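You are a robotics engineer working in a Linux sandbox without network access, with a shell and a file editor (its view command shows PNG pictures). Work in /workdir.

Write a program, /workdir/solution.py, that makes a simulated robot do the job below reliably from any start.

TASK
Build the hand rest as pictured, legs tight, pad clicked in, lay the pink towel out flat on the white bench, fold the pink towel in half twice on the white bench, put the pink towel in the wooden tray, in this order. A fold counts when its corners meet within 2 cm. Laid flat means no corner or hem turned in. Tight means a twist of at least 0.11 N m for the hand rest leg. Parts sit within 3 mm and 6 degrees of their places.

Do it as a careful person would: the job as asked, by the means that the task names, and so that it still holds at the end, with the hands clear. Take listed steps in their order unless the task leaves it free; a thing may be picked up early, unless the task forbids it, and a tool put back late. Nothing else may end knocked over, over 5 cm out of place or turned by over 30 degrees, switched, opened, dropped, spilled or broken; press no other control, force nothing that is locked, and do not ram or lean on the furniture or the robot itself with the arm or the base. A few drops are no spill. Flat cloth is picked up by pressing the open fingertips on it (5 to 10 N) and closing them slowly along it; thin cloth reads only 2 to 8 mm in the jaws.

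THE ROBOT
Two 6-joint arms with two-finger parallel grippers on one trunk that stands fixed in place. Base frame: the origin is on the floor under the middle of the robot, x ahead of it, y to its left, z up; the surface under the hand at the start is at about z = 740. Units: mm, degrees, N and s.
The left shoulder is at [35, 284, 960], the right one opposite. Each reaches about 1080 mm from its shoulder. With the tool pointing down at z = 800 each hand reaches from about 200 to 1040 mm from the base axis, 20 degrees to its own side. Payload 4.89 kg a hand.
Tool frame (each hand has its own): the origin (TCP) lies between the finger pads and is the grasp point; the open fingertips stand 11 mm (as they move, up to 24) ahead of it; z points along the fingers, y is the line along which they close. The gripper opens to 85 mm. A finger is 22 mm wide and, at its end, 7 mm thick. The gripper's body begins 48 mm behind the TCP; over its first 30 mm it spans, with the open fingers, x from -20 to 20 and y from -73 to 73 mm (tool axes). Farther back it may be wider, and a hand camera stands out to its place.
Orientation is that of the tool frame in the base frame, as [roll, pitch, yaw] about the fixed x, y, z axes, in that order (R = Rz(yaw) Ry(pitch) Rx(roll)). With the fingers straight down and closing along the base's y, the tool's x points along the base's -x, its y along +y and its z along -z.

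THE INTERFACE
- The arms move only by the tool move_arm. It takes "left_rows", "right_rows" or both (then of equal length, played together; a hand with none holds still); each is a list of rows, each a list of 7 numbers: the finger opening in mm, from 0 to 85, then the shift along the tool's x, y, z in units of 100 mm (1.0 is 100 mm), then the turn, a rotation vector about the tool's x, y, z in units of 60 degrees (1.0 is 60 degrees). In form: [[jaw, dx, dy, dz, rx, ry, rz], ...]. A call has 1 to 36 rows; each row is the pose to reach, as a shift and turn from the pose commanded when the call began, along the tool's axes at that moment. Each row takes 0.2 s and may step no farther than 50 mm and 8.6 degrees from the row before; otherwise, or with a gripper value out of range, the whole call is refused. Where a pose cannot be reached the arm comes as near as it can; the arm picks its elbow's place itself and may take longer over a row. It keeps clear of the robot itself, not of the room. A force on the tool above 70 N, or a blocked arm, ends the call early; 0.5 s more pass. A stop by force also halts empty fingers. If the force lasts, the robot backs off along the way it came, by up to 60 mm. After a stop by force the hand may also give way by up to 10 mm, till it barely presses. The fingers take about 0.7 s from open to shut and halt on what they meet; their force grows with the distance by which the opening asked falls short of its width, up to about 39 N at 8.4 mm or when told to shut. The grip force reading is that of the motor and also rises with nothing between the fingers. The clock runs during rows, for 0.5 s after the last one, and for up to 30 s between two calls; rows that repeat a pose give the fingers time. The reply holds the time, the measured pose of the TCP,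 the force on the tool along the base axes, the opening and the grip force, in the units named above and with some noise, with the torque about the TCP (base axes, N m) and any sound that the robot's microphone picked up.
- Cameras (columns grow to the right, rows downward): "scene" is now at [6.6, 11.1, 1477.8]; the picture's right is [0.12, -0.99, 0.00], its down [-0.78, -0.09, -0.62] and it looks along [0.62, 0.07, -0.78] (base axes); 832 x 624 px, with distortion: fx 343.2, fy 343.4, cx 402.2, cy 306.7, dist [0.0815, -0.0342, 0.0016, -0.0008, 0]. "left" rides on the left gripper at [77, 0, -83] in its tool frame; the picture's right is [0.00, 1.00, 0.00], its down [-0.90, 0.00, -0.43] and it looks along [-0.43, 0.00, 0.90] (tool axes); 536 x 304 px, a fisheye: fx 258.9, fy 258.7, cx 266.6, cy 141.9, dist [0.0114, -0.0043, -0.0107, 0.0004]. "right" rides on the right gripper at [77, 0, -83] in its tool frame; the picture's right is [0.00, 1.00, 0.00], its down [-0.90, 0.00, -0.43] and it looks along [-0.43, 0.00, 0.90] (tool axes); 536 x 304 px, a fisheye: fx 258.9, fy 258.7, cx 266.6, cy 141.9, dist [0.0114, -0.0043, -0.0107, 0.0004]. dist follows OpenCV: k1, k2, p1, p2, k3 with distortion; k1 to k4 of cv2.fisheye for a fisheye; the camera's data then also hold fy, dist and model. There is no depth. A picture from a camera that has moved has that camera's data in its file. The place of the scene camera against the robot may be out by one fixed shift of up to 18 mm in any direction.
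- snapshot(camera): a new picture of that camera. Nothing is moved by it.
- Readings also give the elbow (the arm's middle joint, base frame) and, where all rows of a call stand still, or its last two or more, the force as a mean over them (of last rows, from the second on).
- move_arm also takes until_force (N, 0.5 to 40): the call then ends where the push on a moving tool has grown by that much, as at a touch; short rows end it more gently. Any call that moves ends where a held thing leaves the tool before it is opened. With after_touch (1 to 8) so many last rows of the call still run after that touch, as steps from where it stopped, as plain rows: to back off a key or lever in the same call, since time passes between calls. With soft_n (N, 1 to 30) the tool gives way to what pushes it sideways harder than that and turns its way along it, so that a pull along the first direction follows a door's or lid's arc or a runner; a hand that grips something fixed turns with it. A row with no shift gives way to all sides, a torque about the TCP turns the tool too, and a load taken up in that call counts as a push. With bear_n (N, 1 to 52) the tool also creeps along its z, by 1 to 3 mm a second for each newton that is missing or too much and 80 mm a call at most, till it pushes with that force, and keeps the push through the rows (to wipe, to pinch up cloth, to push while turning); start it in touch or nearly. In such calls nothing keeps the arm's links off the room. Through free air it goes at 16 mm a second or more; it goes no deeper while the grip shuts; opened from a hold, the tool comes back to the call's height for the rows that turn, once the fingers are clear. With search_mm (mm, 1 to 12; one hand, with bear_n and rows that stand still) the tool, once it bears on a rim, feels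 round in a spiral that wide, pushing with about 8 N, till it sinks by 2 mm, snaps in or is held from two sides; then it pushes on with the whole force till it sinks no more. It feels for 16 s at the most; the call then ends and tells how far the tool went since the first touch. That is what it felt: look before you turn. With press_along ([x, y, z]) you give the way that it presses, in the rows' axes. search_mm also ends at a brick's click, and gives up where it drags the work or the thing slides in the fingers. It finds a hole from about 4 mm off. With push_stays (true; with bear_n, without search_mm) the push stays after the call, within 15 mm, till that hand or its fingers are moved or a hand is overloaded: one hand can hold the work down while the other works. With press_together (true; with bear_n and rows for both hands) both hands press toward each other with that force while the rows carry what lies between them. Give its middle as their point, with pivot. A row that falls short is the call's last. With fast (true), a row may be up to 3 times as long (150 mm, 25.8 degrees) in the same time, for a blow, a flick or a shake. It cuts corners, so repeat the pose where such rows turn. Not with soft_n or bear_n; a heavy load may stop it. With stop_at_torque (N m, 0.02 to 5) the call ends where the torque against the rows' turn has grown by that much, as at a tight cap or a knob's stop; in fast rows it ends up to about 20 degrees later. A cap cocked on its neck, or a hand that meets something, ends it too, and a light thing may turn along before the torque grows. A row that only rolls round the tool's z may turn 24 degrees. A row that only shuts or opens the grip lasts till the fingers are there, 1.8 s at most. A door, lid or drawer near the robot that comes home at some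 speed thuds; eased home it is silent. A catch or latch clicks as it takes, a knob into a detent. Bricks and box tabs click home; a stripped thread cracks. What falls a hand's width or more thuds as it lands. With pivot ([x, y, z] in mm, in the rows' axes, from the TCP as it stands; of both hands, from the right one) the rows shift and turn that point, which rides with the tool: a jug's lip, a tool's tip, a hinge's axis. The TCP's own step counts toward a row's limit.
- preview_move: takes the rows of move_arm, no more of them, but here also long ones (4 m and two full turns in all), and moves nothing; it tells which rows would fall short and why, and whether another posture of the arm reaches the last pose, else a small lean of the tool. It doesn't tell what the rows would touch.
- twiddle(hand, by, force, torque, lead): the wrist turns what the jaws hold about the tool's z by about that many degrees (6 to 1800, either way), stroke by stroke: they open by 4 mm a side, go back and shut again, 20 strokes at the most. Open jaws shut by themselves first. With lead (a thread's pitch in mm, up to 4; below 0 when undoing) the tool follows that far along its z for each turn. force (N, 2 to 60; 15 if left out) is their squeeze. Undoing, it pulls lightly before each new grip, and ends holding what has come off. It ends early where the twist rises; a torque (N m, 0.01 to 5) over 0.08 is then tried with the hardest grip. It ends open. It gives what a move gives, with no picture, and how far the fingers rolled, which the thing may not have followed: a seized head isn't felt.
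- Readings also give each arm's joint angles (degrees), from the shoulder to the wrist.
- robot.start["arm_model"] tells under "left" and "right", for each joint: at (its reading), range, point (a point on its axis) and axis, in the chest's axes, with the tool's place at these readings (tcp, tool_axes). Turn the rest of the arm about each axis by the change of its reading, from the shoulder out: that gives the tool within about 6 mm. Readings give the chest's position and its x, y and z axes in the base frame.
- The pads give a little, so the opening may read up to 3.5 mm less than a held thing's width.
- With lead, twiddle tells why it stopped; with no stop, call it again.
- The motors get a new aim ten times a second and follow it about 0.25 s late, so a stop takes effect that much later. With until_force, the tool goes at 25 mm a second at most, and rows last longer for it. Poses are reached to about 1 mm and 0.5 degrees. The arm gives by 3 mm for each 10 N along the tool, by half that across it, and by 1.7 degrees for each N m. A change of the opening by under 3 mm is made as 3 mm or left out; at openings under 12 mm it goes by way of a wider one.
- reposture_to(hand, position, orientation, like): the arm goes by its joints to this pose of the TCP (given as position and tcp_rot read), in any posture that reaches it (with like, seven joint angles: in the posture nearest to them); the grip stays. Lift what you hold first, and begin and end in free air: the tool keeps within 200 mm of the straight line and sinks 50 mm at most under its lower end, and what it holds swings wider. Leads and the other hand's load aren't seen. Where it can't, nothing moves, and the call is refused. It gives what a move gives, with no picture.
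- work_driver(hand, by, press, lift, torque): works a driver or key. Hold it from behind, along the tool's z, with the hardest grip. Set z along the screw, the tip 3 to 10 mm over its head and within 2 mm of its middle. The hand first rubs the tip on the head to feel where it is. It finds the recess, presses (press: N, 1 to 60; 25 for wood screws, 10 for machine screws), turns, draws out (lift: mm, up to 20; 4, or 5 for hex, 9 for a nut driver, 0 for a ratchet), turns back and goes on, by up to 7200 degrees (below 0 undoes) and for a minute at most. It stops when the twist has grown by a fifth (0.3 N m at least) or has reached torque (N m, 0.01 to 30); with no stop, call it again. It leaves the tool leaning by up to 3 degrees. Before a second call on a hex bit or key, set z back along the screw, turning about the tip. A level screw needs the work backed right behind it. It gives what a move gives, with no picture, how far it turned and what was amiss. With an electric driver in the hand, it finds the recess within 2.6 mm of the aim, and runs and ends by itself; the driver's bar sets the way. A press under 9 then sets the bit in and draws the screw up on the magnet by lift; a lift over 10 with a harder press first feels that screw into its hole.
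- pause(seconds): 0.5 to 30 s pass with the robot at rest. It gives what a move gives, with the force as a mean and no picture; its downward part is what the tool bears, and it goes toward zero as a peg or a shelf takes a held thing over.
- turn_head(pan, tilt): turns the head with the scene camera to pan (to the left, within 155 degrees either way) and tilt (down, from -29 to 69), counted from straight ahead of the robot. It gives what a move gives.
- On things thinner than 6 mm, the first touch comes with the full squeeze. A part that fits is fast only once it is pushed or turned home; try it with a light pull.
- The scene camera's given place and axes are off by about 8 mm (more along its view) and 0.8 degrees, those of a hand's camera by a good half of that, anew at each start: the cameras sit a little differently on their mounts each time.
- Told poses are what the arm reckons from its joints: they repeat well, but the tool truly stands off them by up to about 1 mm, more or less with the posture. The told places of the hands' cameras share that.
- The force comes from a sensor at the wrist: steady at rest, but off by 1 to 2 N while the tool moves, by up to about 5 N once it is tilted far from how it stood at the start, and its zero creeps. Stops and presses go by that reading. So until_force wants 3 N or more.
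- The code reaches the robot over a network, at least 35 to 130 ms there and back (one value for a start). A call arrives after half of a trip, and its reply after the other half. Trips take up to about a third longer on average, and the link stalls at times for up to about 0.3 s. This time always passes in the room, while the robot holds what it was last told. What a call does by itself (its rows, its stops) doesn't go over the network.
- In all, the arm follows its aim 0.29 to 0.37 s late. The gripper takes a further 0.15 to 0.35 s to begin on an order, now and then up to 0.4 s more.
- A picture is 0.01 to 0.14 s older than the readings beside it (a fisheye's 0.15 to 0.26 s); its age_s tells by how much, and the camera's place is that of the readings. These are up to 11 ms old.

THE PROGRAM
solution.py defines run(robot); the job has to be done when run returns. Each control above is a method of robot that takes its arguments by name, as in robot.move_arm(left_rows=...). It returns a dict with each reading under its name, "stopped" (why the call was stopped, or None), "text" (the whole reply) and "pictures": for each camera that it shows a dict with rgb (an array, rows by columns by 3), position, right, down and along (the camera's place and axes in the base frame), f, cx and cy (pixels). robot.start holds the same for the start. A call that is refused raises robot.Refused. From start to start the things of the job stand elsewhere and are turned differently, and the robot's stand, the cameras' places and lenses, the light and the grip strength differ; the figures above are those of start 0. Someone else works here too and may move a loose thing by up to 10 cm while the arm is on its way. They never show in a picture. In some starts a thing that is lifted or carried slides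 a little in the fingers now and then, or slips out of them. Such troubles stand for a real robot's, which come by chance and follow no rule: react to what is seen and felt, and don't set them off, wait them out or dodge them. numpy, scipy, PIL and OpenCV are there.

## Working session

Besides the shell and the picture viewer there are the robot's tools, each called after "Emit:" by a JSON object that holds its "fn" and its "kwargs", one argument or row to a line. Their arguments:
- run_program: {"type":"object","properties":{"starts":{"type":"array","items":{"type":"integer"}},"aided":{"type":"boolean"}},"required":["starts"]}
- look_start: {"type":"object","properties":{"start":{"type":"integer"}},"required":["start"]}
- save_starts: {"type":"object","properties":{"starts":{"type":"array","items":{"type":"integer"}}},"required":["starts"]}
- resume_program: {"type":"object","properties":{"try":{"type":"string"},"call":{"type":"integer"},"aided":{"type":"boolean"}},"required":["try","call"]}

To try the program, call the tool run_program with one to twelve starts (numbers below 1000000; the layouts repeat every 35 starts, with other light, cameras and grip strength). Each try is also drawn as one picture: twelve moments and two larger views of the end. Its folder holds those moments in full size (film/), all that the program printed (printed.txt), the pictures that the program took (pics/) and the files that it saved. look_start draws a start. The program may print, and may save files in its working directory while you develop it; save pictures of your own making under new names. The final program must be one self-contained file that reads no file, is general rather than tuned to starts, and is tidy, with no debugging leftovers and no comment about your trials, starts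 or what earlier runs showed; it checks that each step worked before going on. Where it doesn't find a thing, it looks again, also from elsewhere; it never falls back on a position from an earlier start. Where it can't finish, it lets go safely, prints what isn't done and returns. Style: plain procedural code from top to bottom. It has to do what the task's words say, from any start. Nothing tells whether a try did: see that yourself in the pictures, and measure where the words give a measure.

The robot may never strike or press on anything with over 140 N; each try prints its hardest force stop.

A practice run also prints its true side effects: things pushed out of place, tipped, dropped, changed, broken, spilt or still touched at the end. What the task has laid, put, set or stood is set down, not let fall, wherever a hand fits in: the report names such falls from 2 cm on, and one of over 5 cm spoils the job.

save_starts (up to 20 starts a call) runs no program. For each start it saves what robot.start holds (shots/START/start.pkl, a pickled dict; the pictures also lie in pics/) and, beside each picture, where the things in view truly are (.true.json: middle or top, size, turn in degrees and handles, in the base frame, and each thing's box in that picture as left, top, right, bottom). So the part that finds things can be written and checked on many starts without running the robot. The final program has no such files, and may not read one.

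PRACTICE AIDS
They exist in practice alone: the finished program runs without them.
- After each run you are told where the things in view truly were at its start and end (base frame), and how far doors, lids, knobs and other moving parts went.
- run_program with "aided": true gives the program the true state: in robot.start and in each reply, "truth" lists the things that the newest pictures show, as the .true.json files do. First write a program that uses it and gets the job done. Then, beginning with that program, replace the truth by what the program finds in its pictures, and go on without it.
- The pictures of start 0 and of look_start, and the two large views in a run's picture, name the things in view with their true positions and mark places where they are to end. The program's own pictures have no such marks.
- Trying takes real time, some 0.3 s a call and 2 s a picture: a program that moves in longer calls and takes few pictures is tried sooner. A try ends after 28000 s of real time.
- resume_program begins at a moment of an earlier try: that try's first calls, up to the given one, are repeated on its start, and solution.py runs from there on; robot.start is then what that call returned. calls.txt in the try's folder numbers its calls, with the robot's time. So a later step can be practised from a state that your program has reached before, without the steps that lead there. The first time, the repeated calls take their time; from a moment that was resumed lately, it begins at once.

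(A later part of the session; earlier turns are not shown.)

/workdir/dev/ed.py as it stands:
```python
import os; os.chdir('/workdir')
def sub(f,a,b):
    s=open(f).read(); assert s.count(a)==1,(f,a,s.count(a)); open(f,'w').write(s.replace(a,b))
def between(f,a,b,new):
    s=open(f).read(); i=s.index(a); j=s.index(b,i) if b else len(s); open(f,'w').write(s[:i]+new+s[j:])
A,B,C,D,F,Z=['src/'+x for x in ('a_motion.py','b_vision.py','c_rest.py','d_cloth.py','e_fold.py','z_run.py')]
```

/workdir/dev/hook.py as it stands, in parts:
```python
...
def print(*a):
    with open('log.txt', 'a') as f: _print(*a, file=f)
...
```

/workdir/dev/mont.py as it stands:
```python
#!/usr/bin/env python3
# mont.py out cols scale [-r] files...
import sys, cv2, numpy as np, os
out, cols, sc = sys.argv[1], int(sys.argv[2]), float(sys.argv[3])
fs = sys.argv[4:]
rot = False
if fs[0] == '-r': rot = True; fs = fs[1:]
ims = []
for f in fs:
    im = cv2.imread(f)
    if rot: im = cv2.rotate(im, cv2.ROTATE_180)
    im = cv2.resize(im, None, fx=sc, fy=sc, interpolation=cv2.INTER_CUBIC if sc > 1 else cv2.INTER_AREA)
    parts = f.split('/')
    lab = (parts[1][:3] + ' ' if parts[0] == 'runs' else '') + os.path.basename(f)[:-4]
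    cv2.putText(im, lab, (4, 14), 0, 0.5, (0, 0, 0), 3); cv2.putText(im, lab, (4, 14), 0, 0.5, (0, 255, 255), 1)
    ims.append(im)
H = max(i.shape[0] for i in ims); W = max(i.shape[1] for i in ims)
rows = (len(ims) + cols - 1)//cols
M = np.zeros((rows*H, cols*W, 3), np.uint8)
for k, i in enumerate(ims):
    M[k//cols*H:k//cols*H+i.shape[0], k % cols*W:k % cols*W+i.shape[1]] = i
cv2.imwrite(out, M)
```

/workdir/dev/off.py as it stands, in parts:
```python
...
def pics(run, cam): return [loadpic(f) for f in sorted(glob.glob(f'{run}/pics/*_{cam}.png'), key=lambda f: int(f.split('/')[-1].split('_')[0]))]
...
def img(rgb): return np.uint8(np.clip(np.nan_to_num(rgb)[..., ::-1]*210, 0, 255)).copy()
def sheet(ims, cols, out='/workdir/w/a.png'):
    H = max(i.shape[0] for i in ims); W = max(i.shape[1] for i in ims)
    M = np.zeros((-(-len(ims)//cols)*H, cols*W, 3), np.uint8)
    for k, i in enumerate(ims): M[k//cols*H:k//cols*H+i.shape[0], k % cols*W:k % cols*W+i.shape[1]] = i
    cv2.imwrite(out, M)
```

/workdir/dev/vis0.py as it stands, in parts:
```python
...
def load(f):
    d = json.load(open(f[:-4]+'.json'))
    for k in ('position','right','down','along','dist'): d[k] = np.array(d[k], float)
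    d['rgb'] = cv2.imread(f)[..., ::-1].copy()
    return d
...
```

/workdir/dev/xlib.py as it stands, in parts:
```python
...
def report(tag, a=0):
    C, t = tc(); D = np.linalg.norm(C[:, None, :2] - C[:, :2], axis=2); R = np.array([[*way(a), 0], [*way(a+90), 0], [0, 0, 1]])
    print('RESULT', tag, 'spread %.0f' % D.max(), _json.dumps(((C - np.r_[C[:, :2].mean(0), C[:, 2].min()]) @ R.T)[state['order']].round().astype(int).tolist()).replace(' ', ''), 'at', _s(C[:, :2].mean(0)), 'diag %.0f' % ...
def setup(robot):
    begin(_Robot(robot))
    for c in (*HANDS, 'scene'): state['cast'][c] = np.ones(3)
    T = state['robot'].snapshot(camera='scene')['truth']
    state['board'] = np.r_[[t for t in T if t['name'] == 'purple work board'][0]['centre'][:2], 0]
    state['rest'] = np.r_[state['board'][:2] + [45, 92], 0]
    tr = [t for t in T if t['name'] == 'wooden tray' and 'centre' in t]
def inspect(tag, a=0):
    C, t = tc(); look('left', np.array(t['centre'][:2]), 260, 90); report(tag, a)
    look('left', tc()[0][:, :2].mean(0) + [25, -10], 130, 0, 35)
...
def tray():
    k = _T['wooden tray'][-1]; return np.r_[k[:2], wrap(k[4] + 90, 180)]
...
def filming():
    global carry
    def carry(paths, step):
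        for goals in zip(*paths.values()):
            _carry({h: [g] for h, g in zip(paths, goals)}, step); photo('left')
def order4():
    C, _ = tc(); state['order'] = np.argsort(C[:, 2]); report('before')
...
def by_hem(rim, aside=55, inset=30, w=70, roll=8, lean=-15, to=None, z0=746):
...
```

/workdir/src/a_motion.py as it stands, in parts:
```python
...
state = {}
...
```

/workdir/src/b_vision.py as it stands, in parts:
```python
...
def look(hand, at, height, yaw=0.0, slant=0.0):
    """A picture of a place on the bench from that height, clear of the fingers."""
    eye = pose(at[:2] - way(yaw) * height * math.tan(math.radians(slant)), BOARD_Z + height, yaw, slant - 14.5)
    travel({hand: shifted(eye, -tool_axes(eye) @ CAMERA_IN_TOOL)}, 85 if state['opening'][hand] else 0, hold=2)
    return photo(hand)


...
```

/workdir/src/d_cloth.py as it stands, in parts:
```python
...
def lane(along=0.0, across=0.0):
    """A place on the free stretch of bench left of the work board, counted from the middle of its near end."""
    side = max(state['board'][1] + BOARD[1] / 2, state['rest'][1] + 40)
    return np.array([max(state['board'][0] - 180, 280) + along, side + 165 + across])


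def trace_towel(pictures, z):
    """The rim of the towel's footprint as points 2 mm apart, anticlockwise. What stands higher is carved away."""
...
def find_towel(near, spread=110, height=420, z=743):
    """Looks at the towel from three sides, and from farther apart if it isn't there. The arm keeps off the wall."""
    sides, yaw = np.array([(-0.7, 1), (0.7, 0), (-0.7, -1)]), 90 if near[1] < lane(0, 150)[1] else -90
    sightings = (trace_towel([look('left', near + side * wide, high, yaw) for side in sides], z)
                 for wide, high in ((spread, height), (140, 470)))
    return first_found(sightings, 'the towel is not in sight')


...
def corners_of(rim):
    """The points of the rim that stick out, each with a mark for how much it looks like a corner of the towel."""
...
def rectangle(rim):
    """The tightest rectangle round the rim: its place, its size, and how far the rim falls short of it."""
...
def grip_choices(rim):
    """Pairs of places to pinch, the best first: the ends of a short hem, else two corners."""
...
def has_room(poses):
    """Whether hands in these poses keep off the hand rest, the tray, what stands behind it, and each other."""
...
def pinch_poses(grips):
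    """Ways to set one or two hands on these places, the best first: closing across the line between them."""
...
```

```bash
cd /workdir; cat > dev/V <<'E'
#!/bin/bash
# newest run: results + last n left pictures
cd /workdir; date; r=$(ls runs | tail -1); echo $r; bash dev/L $r 130 | tail -n +10 | awk '{k=$0; gsub(/[0-9],/,",",k); gsub(/[0-9]\]/,"]",k); if (k!=p) print; p=k}' | grep "${2:-.}"; ls runs/$r/pics/*left.png | tail -${1:-6} | xargs python3 dev/mont.py w/m.png 3 0.8
E
bash dev/V 6
```

```text
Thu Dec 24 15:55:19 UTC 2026
024_start5
RESULT before spread 14 [[-1,-1,0],[-2,6,6],[-4,-3,19],[8,-3,24]] at [333.2,138.5] diag 150 0.26 773.0
rectangle () -> ([428.0,84.4,5.1] [175.1,132.2] 20.49)
TRUE towel [[331,145,750],[330,137,762],[342,138,766],[332,138,744]] [774.0, 0.26]
#10 t300 {'until_force': 5} l [420.6,112.8,769.8] F[0.5,0.2,3.0] w70.8 row7 TOUCH
TRUE towel [[354,153,744],[346,150,756],[358,146,763],[357,143,743]] [782.0, 0.2]
#11 t304 {'bear_n': 6} l [420.6,113.0,773.8] F[0.9,-0.4,6.9] w17.7 
TRUE towel [[353,149,774],[346,150,791],[358,147,799],[359,139,770]] [817.0, 0.19]
pinch ({left:[420.2,112.8,766.0,4.8,0.0,-8.0]}  70) -> (left)
TRUE towel [[356,113,809],[348,113,826],[360,110,834],[362,103,806]] [852.0, 0.14]
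TRUE towel [[358,78,904],[351,79,921],[363,76,929],[365,69,900]] [947.0, 0.14]
TRUE towel [[391,430,906],[382,431,922],[392,424,931],[392,420,901]] [947.0, 0.14]
TRUE towel [[392,430,831],[383,431,847],[393,424,855],[393,420,826]] [872.0, 0.14]
TRUE towel [[404,481,811],[396,482,827],[405,474,835],[406,470,805]] [851.0, 0.14]
TRUE towel [[417,520,787],[409,521,804],[417,513,812],[419,509,779]] [827.0, 0.18]
TRUE towel [[421,542,761],[413,543,777],[422,535,785],[424,528,749]] [801.0, 0.19]
TRUE towel [[421,542,760],[413,543,777],[422,535,785],[424,529,749]] [800.0, 0.19]
TRUE towel [[420,544,749],[405,552,771],[412,544,776],[423,538,749]] [796.0, 0.21]
RESULT tray spread 23 [[9,-4,0],[5,1,0],[-12,5,22],[-3,-1,27]] at [415.0,544.5] diag 125 0.21 796.0
```

View /workdir/w/m.png

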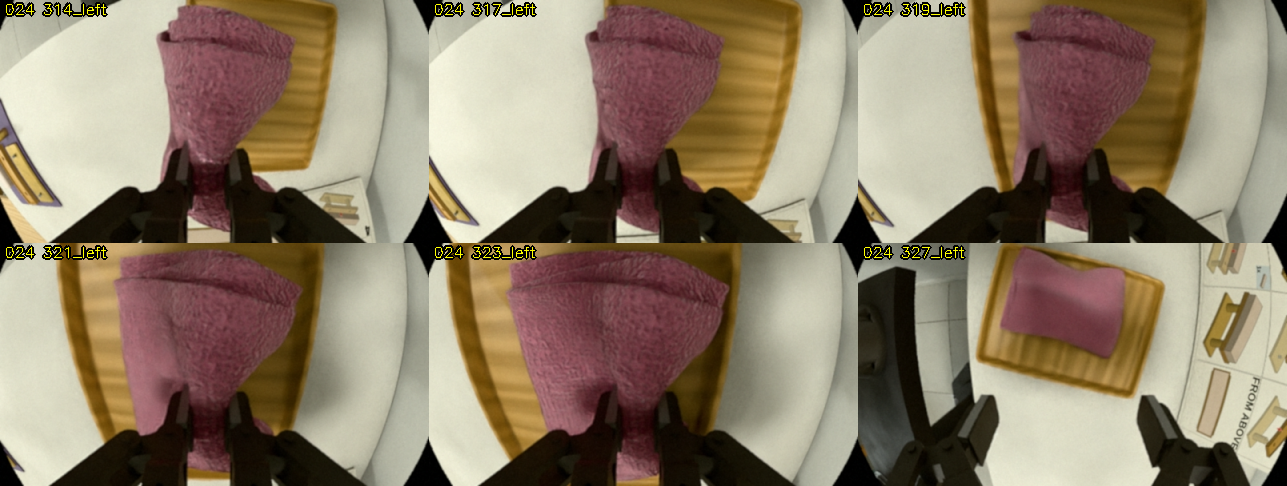

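```bash
cd /workdir; python3 - <<'E'
exec(open('dev/ed.py').read())
sub('dev/xlib.py', "def inspect(", "    look('left', lane(150, 60), 420, 90)\ndef inspect(")
E
bash dev/X x6 <<'E'
def run(robot):
    setup(robot)
    rim = find_towel(lane(100, 45), 50, 330, 748); order4(); state['tray'] = tray()
    filming(); by_hem(rim, aside=58, inset=34, lean=0); look('left', tray(), 330, -90); report('tray', tray()[2])
E
```

```text
unused: ['survey', 'build_hand_rest', 'lies_flat', 'spread_out', 'find_tray', 'fold_lengthwise', 'fold_across', 'put_in_tray', 'corner_carry', 'classic', 'BOARDS', 'by_long_edge'] | lines 1049
```

Emit:
{"fn": "resume_program", "kwargs": {
  "try": "023_start5",
  "call": 264,
  "aided": true
}}

```text
start 5: the program ran to its end; ended at 333 s after 32 calls; force stops 0; side effects: none; picture: runs/025_start5/film.png
truly, at the start (base frame, mm): hand rest deck middle [545.0, -247.0, 754.0], turned 0.0 degrees; hand rest leg middle [415.0, -151.0, 780.0], turned -154.0 degrees; hand rest leg middle [362.0, -260.0, 780.0], turned 89.0 degrees; wrist pad middle [476.0, -326.0, 762.0], turned -179.0 degrees; pink towel middle [467.0, 148.0, 768.0], its own corners [[403.0, 237.0, 743.0], [520.0, 153.0, 743.0], [387.0, 107.0, 743.0], [473.0, 269.0, 746.0]], 22% lying open; white bench top [695.0, 90.0, 740.0], turned 90.0 degrees; wooden tray top [475.0, 437.0, 746.0], turned -104.0 degrees; leaflet middle [802.0, 430.0, 873.0], turned -96.0 degrees; purple work board middle [500.0, -245.0, 747.0], turned -90.0 degrees; hand rest base middle [545.0, -153.0, 756.0], turned 0.0 degrees; wooden tray middle [475.0, 437.0, 754.0], turned -104.0 degrees
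truly, at the end (base frame, mm): hand rest deck middle [545.0, -247.0, 754.0], turned 0.0 degrees; hand rest leg middle [415.0, -151.0, 780.0], turned -154.0 degrees; hand rest leg middle [362.0, -260.0, 780.0], turned 89.0 degrees; wrist pad middle [476.0, -326.0, 762.0], turned -179.0 degrees; pink towel middle [443.0, 449.0, 761.0], its own corners [[367.0, 527.0, 751.0], [361.0, 523.0, 775.0], [376.0, 524.0, 787.0], [368.0, 518.0, 749.0]], 25% lying open; white bench top [695.0, 90.0, 740.0], turned 90.0 degrees; wooden tray top [475.0, 437.0, 746.0], turned -104.0 degrees; wooden tray middle [475.0, 437.0, 754.0], turned -104.0 degrees; purple work board middle [500.0, -245.0, 747.0], turned -90.0 degrees; leaflet middle [802.0, 430.0, 873.0], turned -96.0 degrees; hand rest base middle [545.0, -153.0, 756.0], turned 0.0 degrees
```

```bash
cd /workdir; bash dev/V 6
```

```text
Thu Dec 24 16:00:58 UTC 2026
025_start5
RESULT before spread 14 [[-1,-1,0],[-2,6,6],[-4,-3,19],[8,-3,24]] at [333.2,138.5] diag 150 0.26 773.0
rectangle () -> ([432.5,84.5,4.5] [194.4,143.1] 6.77)
TRUE towel [[331,145,750],[328,134,761],[341,135,769],[332,137,744]] [773.0, 0.26]
#12 t304 {'until_force': 5} l [368.1,92.2,767.3] F[0.1,0.5,3.1] w70.4 
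TRUE towel [[345,139,753],[341,128,758],[359,135,803],[355,134,743]] [803.0, 0.21]
#13 t309 {'bear_n': 6} l [368.6,91.7,773.3] F[3.1,1.1,9.6] w17.7 
TRUE towel [[345,140,789],[341,130,794],[363,137,840],[358,136,778]] [840.0, 0.19]
pinch ({left:[367.4,92.4,766.0,-86.1,0.0,8.0]}  70) -> (left)
TRUE towel [[385,143,848],[381,133,852],[403,140,898],[398,139,836]] [898.0, 0.15]
TRUE towel [[455,148,971],[451,137,976],[472,145,1021],[467,144,960]] [1021.0, 0.09]
TRUE towel [[454,147,972],[451,137,976],[472,145,1022],[467,143,960]] [1022.0, 0.09]
TRUE towel [[563,478,974],[558,469,979],[588,469,1022],[574,472,960]] [1022.0, 0.09]
TRUE towel [[563,478,898],[558,469,904],[589,469,947],[574,472,885]] [947.0, 0.09]
TRUE towel [[496,496,869],[491,487,874],[521,486,917],[507,489,855]] [917.0, 0.12]
TRUE towel [[433,512,818],[428,503,823],[458,502,867],[444,505,804]] [867.0, 0.18]
TRUE towel [[433,512,818],[428,503,823],[458,502,866],[444,505,804]] [866.0, 0.18]
TRUE towel [[401,519,777],[396,510,782],[426,509,826],[411,512,763]] [826.0, 0.21]
TRUE towel [[401,519,777],[396,510,782],[426,509,825],[411,513,763]] [825.0, 0.21]
TRUE towel [[367,525,754],[380,519,802],[409,513,820],[368,518,749]] [820.0, 0.24]
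TRUE towel [[367,527,751],[361,523,775],[376,524,787],[368,518,749]] [795.0, 0.25]
RESULT tray spread 15 [[1,-5,0],[-2,4,2],[-7,-2,26],[8,3,38]] at [368.0,523.0] diag 135 0.25 795.0
```

View /workdir/w/m.png

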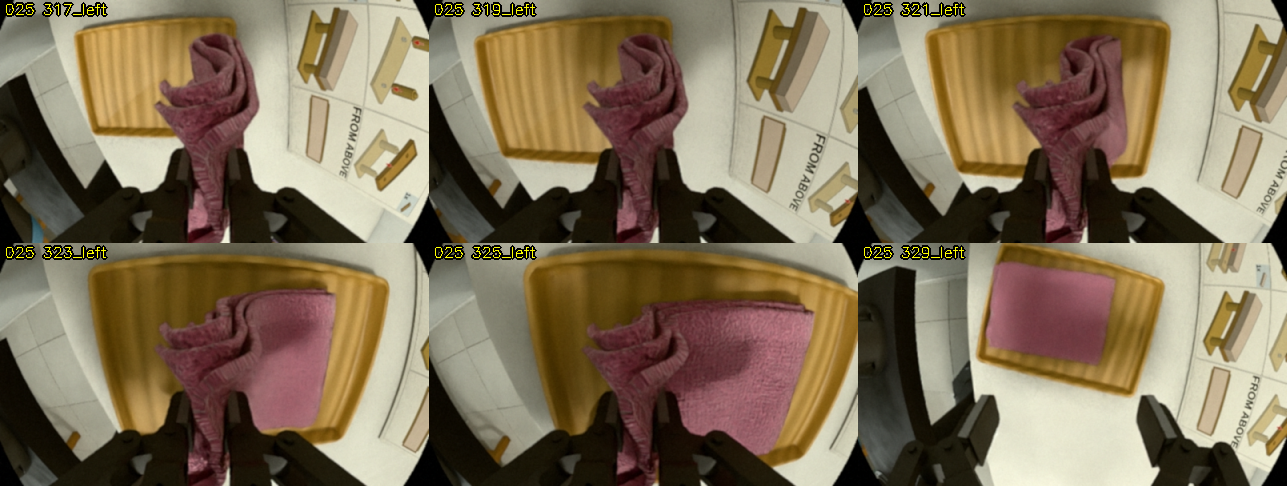

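```bash
cd /workdir; bash dev/L 017_start109 200 | tail -32 | cut -c1-200; echo; bash dev/L 017_start123 160 | grep -n -B3 -A3 "unmoved.*False" | head -20; grep -c "TRUE wooden tray" runs/01[3-7]*/log.txt | grep -v ":[01]$"; grep -l "unmoved.*False" runs/*/log.txt
```

```text
#92 t192 {'bear_n': 6} l [611.8,182.4,768.0] F[-1.2,0.7,7.5] w3.9 r [397.1,222.0,772.1] F[0.7,0.9,7.0] w4.5 
TRUE towel [[641,-57,743],[319,23,743],[400,213,747],[664,190,743]] [798.0, 0.76]
pinch ({left:[612.4,182.7,770.4,-10.3,-7.0,0.0],right:[397.0,221.7,770.4,-10.3,7.0,0.0]} ) -> (left right)
TRUE towel [[674,41,743],[339,118,744],[402,222,866],[670,197,871]] [923.0, 0.45]
TRUE towel [[619,241,885],[394,41,896],[364,109,1092],[584,258,1096]] [1152.0, 0.13]
TRUE towel [[417,275,886],[452,-16,889],[385,-10,1097],[385,255,1098]] [1154.0, 0.16]
TRUE towel [[419,279,887],[454,-11,889],[386,-11,1097],[383,257,1099]] [1154.0, 0.14]
#97 t200 {'until_force': 3} l [408.2,213.4,1160.1] F[0.7,-2.1,-0.4] w3.9 r [407.6,-7.0,1159.7] F[0.5,2.9,0.8] w3.9 row3 TOUCH
hold_up ((left right)) -> 212.40
TRUE towel [[325,284,889],[358,-19,887],[284,-15,1098],[283,254,1100]] [1155.0, 0.15]
TRUE towel [[339,283,850],[371,-15,849],[290,-15,1059],[287,253,1062]] [1116.0, 0.14]
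TRUE towel [[439,281,789],[468,-18,790],[385,-14,998],[380,252,1002]] [1055.0, 0.13]
TRUE towel [[499,283,746],[496,-47,743],[632,-16,762],[629,279,773]] [809.0, 0.75]
drag_along ((left right) 212.40) -> None
TRUE towel [[499,283,747],[496,-47,743],[721,-61,744],[714,309,751]] [771.0, 0.93]
TRUE towel [[499,283,747],[496,-47,743],[721,-61,746],[714,309,751]] [771.0, 0.93]
rectangle () -> ([582.4,118.6,-90.0] [378.7,282.5] 50.04)
Traceback (most recent call last):
File "solution.py", line 1002, in run
rim = lay_flat(); _corners('flat')
File "solution.py", line 990, in lay_flat
spread_out(rim, tried)
~~~~~~~~~~^^^^^^^^^^^^
File "solution.py", line 809, in spread_out
grips, poses = first_found(((grips, poses) for grips in fresh + singles for poses in pinch_poses(grips)
~~~~~~~~~~~^^^^^^^^^^^^^^^^^^^^^^^^^^^^^^^^^^^^^^^^^^^^^^^^^^^^^^^^^^^^^^^^^^^^^^^^^^^^^
if has_room(poses) and can_reach(poses)), 'the towel offers no hold')
^^^^^^^^^^^^^^^^^^^^^^^^^^^^^^^^^^^^^^^^^^^^^^^^^^^^^^^^^^^^^^^^^^^^^
File "solution.py", line 34, in first_found
raise RuntimeError(trouble)
RuntimeError: the towel offers no hold


115-RESULT fold1 top-bottom [5.0,8.0,13.0] [0.0,4.0,10.0] 0.51
116-rectangle () -> ([558.0,-8.3,0.0] [387.3,142.5] 9.76)
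117-towel_unmoved (left ) -> True
118:towel_unmoved (right ) -> False
119-pinch ({left:[561.0,46.4,772.2,90.0,-15.0,0.0],right:[561.0,-65.9,771.8,90.0,19.0,0.0]}  50) -> ()
120-fold_across () -> None
121-RESULT fold2 spread 377 [[-190,-4,0],[187,-2,4],[-185,4,13],[187,2,14]] 0.51 768.0
runs/015_start109/log.txt
runs/015_start128/log.txt
runs/017_start123/log.txt
```

```bash
cd /workdir; cat dev/off.py dev/mock.py; python3 - <<'E'
import glob, json
for s in range(35):
    o = {}
    for f in glob.glob(f'/workdir/shots/{s}/pics/*.true.json'):
        T = json.load(open(f)); T = T if isinstance(T, list) else T.get('things', T)
        for t in T:
            if 'centre' in t: o[t['name']] = t
    b = o['purple work board']['centre']
    print(s, b[:2], *[(n[:4], int(o[n]['centre'][0]-b[0]), int(o[n]['centre'][1]-b[1]), int(o[n]['yaw']+90)) for n in ('wooden tray', 'leaflet') if n in o], end=' | ' if s % 2 == 0 else '\n')
E
```

```text
import glob, json, re, sys, time
for f in sorted(glob.glob('/workdir/src/[a-y]_*.py')): exec(compile(open(f).read(), f, 'exec'))
np.set_printoptions(precision=2, suppress=True, linewidth=200)
state['cast'] = {c: np.zeros(3) for c in (*HANDS, 'scene')}; state['opening'] = {h: 85 for h in HANDS}
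def reset(): state['mount'] = {c: np.zeros(9) for c in (*HANDS, 'scene')}
reset()
def loadpic(f):
    d = json.load(open(f[:-4]+'.json')); d['rgb'] = cv2.imread(f)[..., ::-1].copy()
    return dict(develop(f[:-4].split('_')[-1], d), file=f)
def pics(run, cam): return [loadpic(f) for f in sorted(glob.glob(f'{run}/pics/*_{cam}.png'), key=lambda f: int(f.split('/')[-1].split('_')[0]))]
def runs(g): return sorted(glob.glob('/workdir/runs/'+g+'*'), key=lambda s: [int(x) for x in re.findall(r'\d+', s)])
def img(rgb): return np.uint8(np.clip(np.nan_to_num(rgb)[..., ::-1]*210, 0, 255)).copy()
def sheet(ims, cols, out='/workdir/w/a.png'):
    H = max(i.shape[0] for i in ims); W = max(i.shape[1] for i in ims)
    M = np.zeros((-(-len(ims)//cols)*H, cols*W, 3), np.uint8)
    for k, i in enumerate(ims): M[k//cols*H:k//cols*H+i.shape[0], k % cols*W:k % cols*W+i.shape[1]] = i
    cv2.imwrite(out, M)
# dry run with a kinematic fake robot: catches crashes and row-limit violations only
import sys, os; os.chdir('/tmp'); exec(open('/workdir/solution.py').read())
class Mock:
    Refused = ValueError
    def __init__(s):
        s.P = {h: np.array([500., 200 if h == 'left' else -200, 1020]) for h in HANDS}; s.R = {h: FINGERS_DOWN.copy() for h in HANDS}; s.w = {h: 85 for h in HANDS}; s.t = 0; s.start = s.rep(); s.thing = 4
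    def rep(s, stop=None):
        r = {'t': s.t, 'stopped': stop, 'text': 'snap'}
        for h in HANDS: r.update({h+'_position': s.P[h].tolist(), h+'_tcp_rot': Rotation.from_matrix(s.R[h]).as_euler('xyz', degrees=True).tolist(), h+'_wrist_force': [0, 0, 0], h+'_width': s.w[h], h+'_joint angles': [0]*7})
        return r
    def pause(s, **k): return s.rep()
    def preview_move(s, **k): return s.rep()
    def twiddle(s, **k): return s.rep('rose to the torque')
    def move_arm(s, **k):
        for h in HANDS:
            if h+'_rows' not in k: continue
            P0, R0 = s.P[h].copy(), s.R[h].copy(); n = len(k[h+'_rows']); assert n <= 36
            for r in k[h+'_rows']:
                P = P0+R0@r[1:4]*100; R = R0@Rotation.from_rotvec(np.array(r[4:])*60, degrees=True).as_matrix()
                assert np.linalg.norm(P-s.P[h]) <= 50 and np.degrees(Rotation.from_matrix(R.T@s.R[h]).magnitude()) <= 8.6 and 0 <= r[0] <= 85
                s.P[h], s.R[h], s.w[h] = P, R, max(r[0], s.thing)
        s.t += n*.2+.5
        if k.get('until_force') == 3: return s.rep('force')
        return s.rep()
m = Mock(); begin(m); state.update(board=np.array([550., -245, 0]), rest=np.array([595., -153, 0]), tray=np.array([534., 455, 17]))
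def rect(c, a, b):
    K = np.array([(-a, -b), (a, -b), (a, b), (-a, b), (-a, -b)])/2+c
    return np.vstack([np.linspace(p, q, int(distance(p, q)/2), endpoint=False) for p, q in zip(K, K[1:])])
towel_unmoved = part_unmoved = lambda *a: True
find_tray = lambda *a: state['tray']
0 [550.0, -245.0] ('wood', -16, 700, 17) | 1 [550.0, -295.0] ('wood', -23, 688, -20)
2 [550.0, -145.0] ('wood', -12, 647, -29) | 3 [500.0, -245.0] ('wood', -11, 607, -15) ('leaf', 356, 674, -6)
4 [500.0, -195.0] ('wood', 4, 699, -18) ('leaf', 402, 613, -10) | 5 [500.0, -245.0] ('wood', -25, 682, -14) ('leaf', 302, 675, -6)
6 [400.0, -295.0] ('wood', -18, 602, 11) ('leaf', 405, 658, 6) | 7 [600.0, -295.0] ('wood', -17, 696, 7)
8 [500.0, -145.0] ('wood', 5, 690, -11) ('leaf', 356, 704, -2) | 9 [550.0, -195.0] ('wood', -47, 654, -3) ('leaf', 333, 679, 6)
10 [550.0, -245.0] ('wood', -19, 625, 24) ('leaf', 405, 624, -1) | 11 [600.0, -195.0] ('wood', 10, 677, 5)
12 [550.0, -245.0] ('wood', 11, 705, -16) ('leaf', 342, 702, 0) | 13 [500.0, -145.0] ('wood', -5, 712, 9) ('leaf', 339, 696, 4)
14 [550.0, -295.0] ('wood', 19, 668, 18) ('leaf', 320, 696, 5) | 15 [450.0, -245.0] ('wood', 29, 587, -7) ('leaf', 389, 686, 10)
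16 [500.0, -195.0] ('wood', 15, 713, -15) ('leaf', 401, 643, 6) | 17 [450.0, -145.0] ('wood', 9, 675, -23) ('leaf', 350, 684, 0)
18 [550.0, -345.0] ('wood', -32, 682, -7) ('leaf', 276, 700, -2) | 19 [400.0, -245.0] ('wood', -1, 631, 28) ('leaf', 318, 677, -9)
20 [600.0, -345.0] ('wood', 26, 701, -13) | 21 [450.0, -195.0] ('wood', -15, 690, -10)
22 [500.0, -245.0] ('wood', 37, 662, -2) ('leaf', 361, 701, -4) | 23 [500.0, -145.0] ('wood', -3, 626, 9) ('leaf', 395, 582, 2)
24 [550.0, -195.0] ('wood', -42, 645, -6) ('leaf', 251, 698, 6) | 25 [550.0, -145.0] ('wood', -16, 691, 23) ('leaf', 391, 694, 0)
26 [450.0, -245.0] ('wood', -30, 697, -4) ('leaf', 370, 679, -8) | 27 [500.0, -295.0] ('wood', 36, 642, 5) ('leaf', 398, 669, -16)
28 [550.0, -195.0] ('wood', -10, 703, 27) ('leaf', 323, 694, 4) | 29 [550.0, -245.0] ('wood', 1, 597, 2) ('leaf', 294, 704, 2)
30 [450.0, -245.0] ('wood', 7, 696, 30) ('leaf', 391, 646, 12) | 31 [500.0, -295.0] ('wood', 36, 681, 6) ('leaf', 327, 684, 9)
32 [600.0, -295.0] ('wood', -43, 617, 1) | 33 [550.0, -295.0] ('wood', -52, 704, 1) ('leaf', 335, 680, -11)
34 [500.0, -245.0] ('wood', -16, 634, 8) ('leaf', 314, 686, -7) | 
```

```bash
cd /workdir; python3 - <<'E'
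exec(open('dev/off.py').read())
P = pics('runs/017_start109', 'left')
rim = trace_towel(P[-3:], 743); print(rectangle(rim), [(c['point'], round(c['mark'], 2)) for c in corners_of(rim)])
state.update(board=np.array([500., -195, 0]), rest=np.array([545., -103, 0]), tray=np.array([504., 504, -18]))
for g in grip_choices(rim): print(np.array(g).ravel(), [has_room(p) for p in pinch_poses(g)])
for c in corners_of(rim): print([has_room(p) for p in pinch_poses([c['point'] + 20 * c['inward']])])
Q = pics('runs/017_start123', 'right')
print([q['file'][-16:] for q in Q])
sheet([img(p['rgb']) for p in P[-2:] + Q[-2:]], 2)
E
grep "find_tray\|calibrate" runs/017_start109/log.txt | cut -c1-150; grep -c can_reach runs/017_start109/log.txt; tail -5 runs/017_start109/calls.txt; grep -c preview runs/017_start109/calls.txt; for s in 109 128; do bash dev/L 015_start$s | grep -B3 "unmoved.*False" | cut -c1-120; done
```

```text
(array([587.11, 120.72, -89.09]), array([376.13, 278.55]), np.float64(49.969456888011976)) [(array([482.85, -66.4 ]), 0.26), (array([724.76, -59.27]), 0.96), (array([719.28, 312.86]), 0.94), (array([457.93, 256.67]), 0.03)]
[708.36 -45.75 512.42 -51.52] [np.False_, np.False_, np.False_, np.False_]
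[706.37 297.59 711.74 -44.09] [np.False_, np.False_, np.False_, np.False_, np.False_, np.False_, np.False_, np.False_]
[710.7  -43.33 709.82 178.59] [np.False_, np.False_, np.False_, np.False_, np.False_, np.False_, np.False_, np.False_]
[705.78 296.44 712.54  74.81] [np.False_, np.False_, np.False_, np.False_, np.False_, np.False_, np.False_, np.False_]
[711.74 -44.09 494.75 -50.32] [np.False_, np.False_, np.False_, np.False_]
[474.15 244.97 706.37 297.59] [np.False_, np.False_, np.False_, np.False_]
[471.78 240.54 469.96  43.18] [np.True_, np.False_, np.False_, np.True_, np.False_, np.True_, np.True_, np.True_]
[474.15 244.97 494.75 -50.32] [np.False_, np.False_, np.False_, np.False_, np.False_, np.False_, np.False_, np.True_]
[706.37 297.59 494.75 -50.32] [np.False_, np.False_, np.False_, np.False_, np.False_, np.False_, np.False_, np.False_]
[474.15 244.97 711.74 -44.09] [np.False_, np.False_, np.True_, np.True_, np.True_, np.True_, np.False_, np.False_]
[np.False_, np.False_, np.False_, np.False_, np.False_, np.False_, np.False_, np.False_, np.False_, np.False_]
[np.False_, np.False_, np.False_, np.False_, np.False_, np.False_, np.False_, np.False_, np.False_, np.False_]
[np.False_, np.False_, np.False_, np.False_, np.False_, np.False_, np.False_, np.False_, np.False_, np.False_]
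[np.True_, np.True_, np.True_, np.True_, np.True_, np.True_, np.True_, np.True_, np.True_, np.True_]
['cs/000_right.png', 'cs/007_right.png', 'cs/010_right.png', 'cs/013_right.png', 'cs/016_right.png', 'cs/018_right.png', 'cs/021_right.png', 'cs/049_right.png', 'cs/084_right.png', 'cs/116_right.png', 'cs/142_right.png', 'cs/166_right.png']
calibrate ((<pic> <pic> <pic> <pic>) [505.0,-195.0,-6.0]) -> ([500.0,-195.1,0.2] 0.58)
calibrate ((<pic> <pic> <pic>) [500.0,-195.1,0.2]) -> ([497.6,-196.4,-0.5] 0.59)
find_tray () -> [502.4,502.5,-18.0]
5
106 218.1 s snapshot
107 220.6 s move_arm
108 220.6 s snapshot
109 223.2 s move_arm
110 223.2 s snapshot
4
fold_lengthwise () -> None
RESULT fold1 [[692, 196, 745], [314, 193, 743], [312, 204, 746], [689, 207, 749]]
rectangle () -> ([500.9,139.5,-0.6] [383.4,147.6] 12.41)
towel_unmoved (left ) -> False
can_reach (left [374.6,326.7,770.5,83.6,0.0,0.0]) -> True
can_reach (right [336.6,-12.3,770.5,-96.4,0.0,0.0]) -> True
towel_unmoved (left ) -> True
towel_unmoved (right ) -> False
--
can_reach (left [373.5,326.8,770.5,83.8,0.0,0.0]) -> True
can_reach (right [336.3,-13.3,770.5,-96.2,0.0,0.0]) -> True
towel_unmoved (left ) -> True
towel_unmoved (right ) -> False
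--
can_reach (left [374.4,326.7,770.5,83.5,0.0,0.0]) -> True
can_reach (right [336.0,-11.7,770.5,-96.5,0.0,0.0]) -> True
towel_unmoved (left ) -> True
towel_unmoved (right ) -> False
--
can_reach (left [373.6,326.7,770.5,83.6,0.0,0.0]) -> True
can_reach (right [335.8,-11.7,770.5,-96.4,0.0,0.0]) -> True
towel_unmoved (left ) -> True
towel_unmoved (right ) -> False
```

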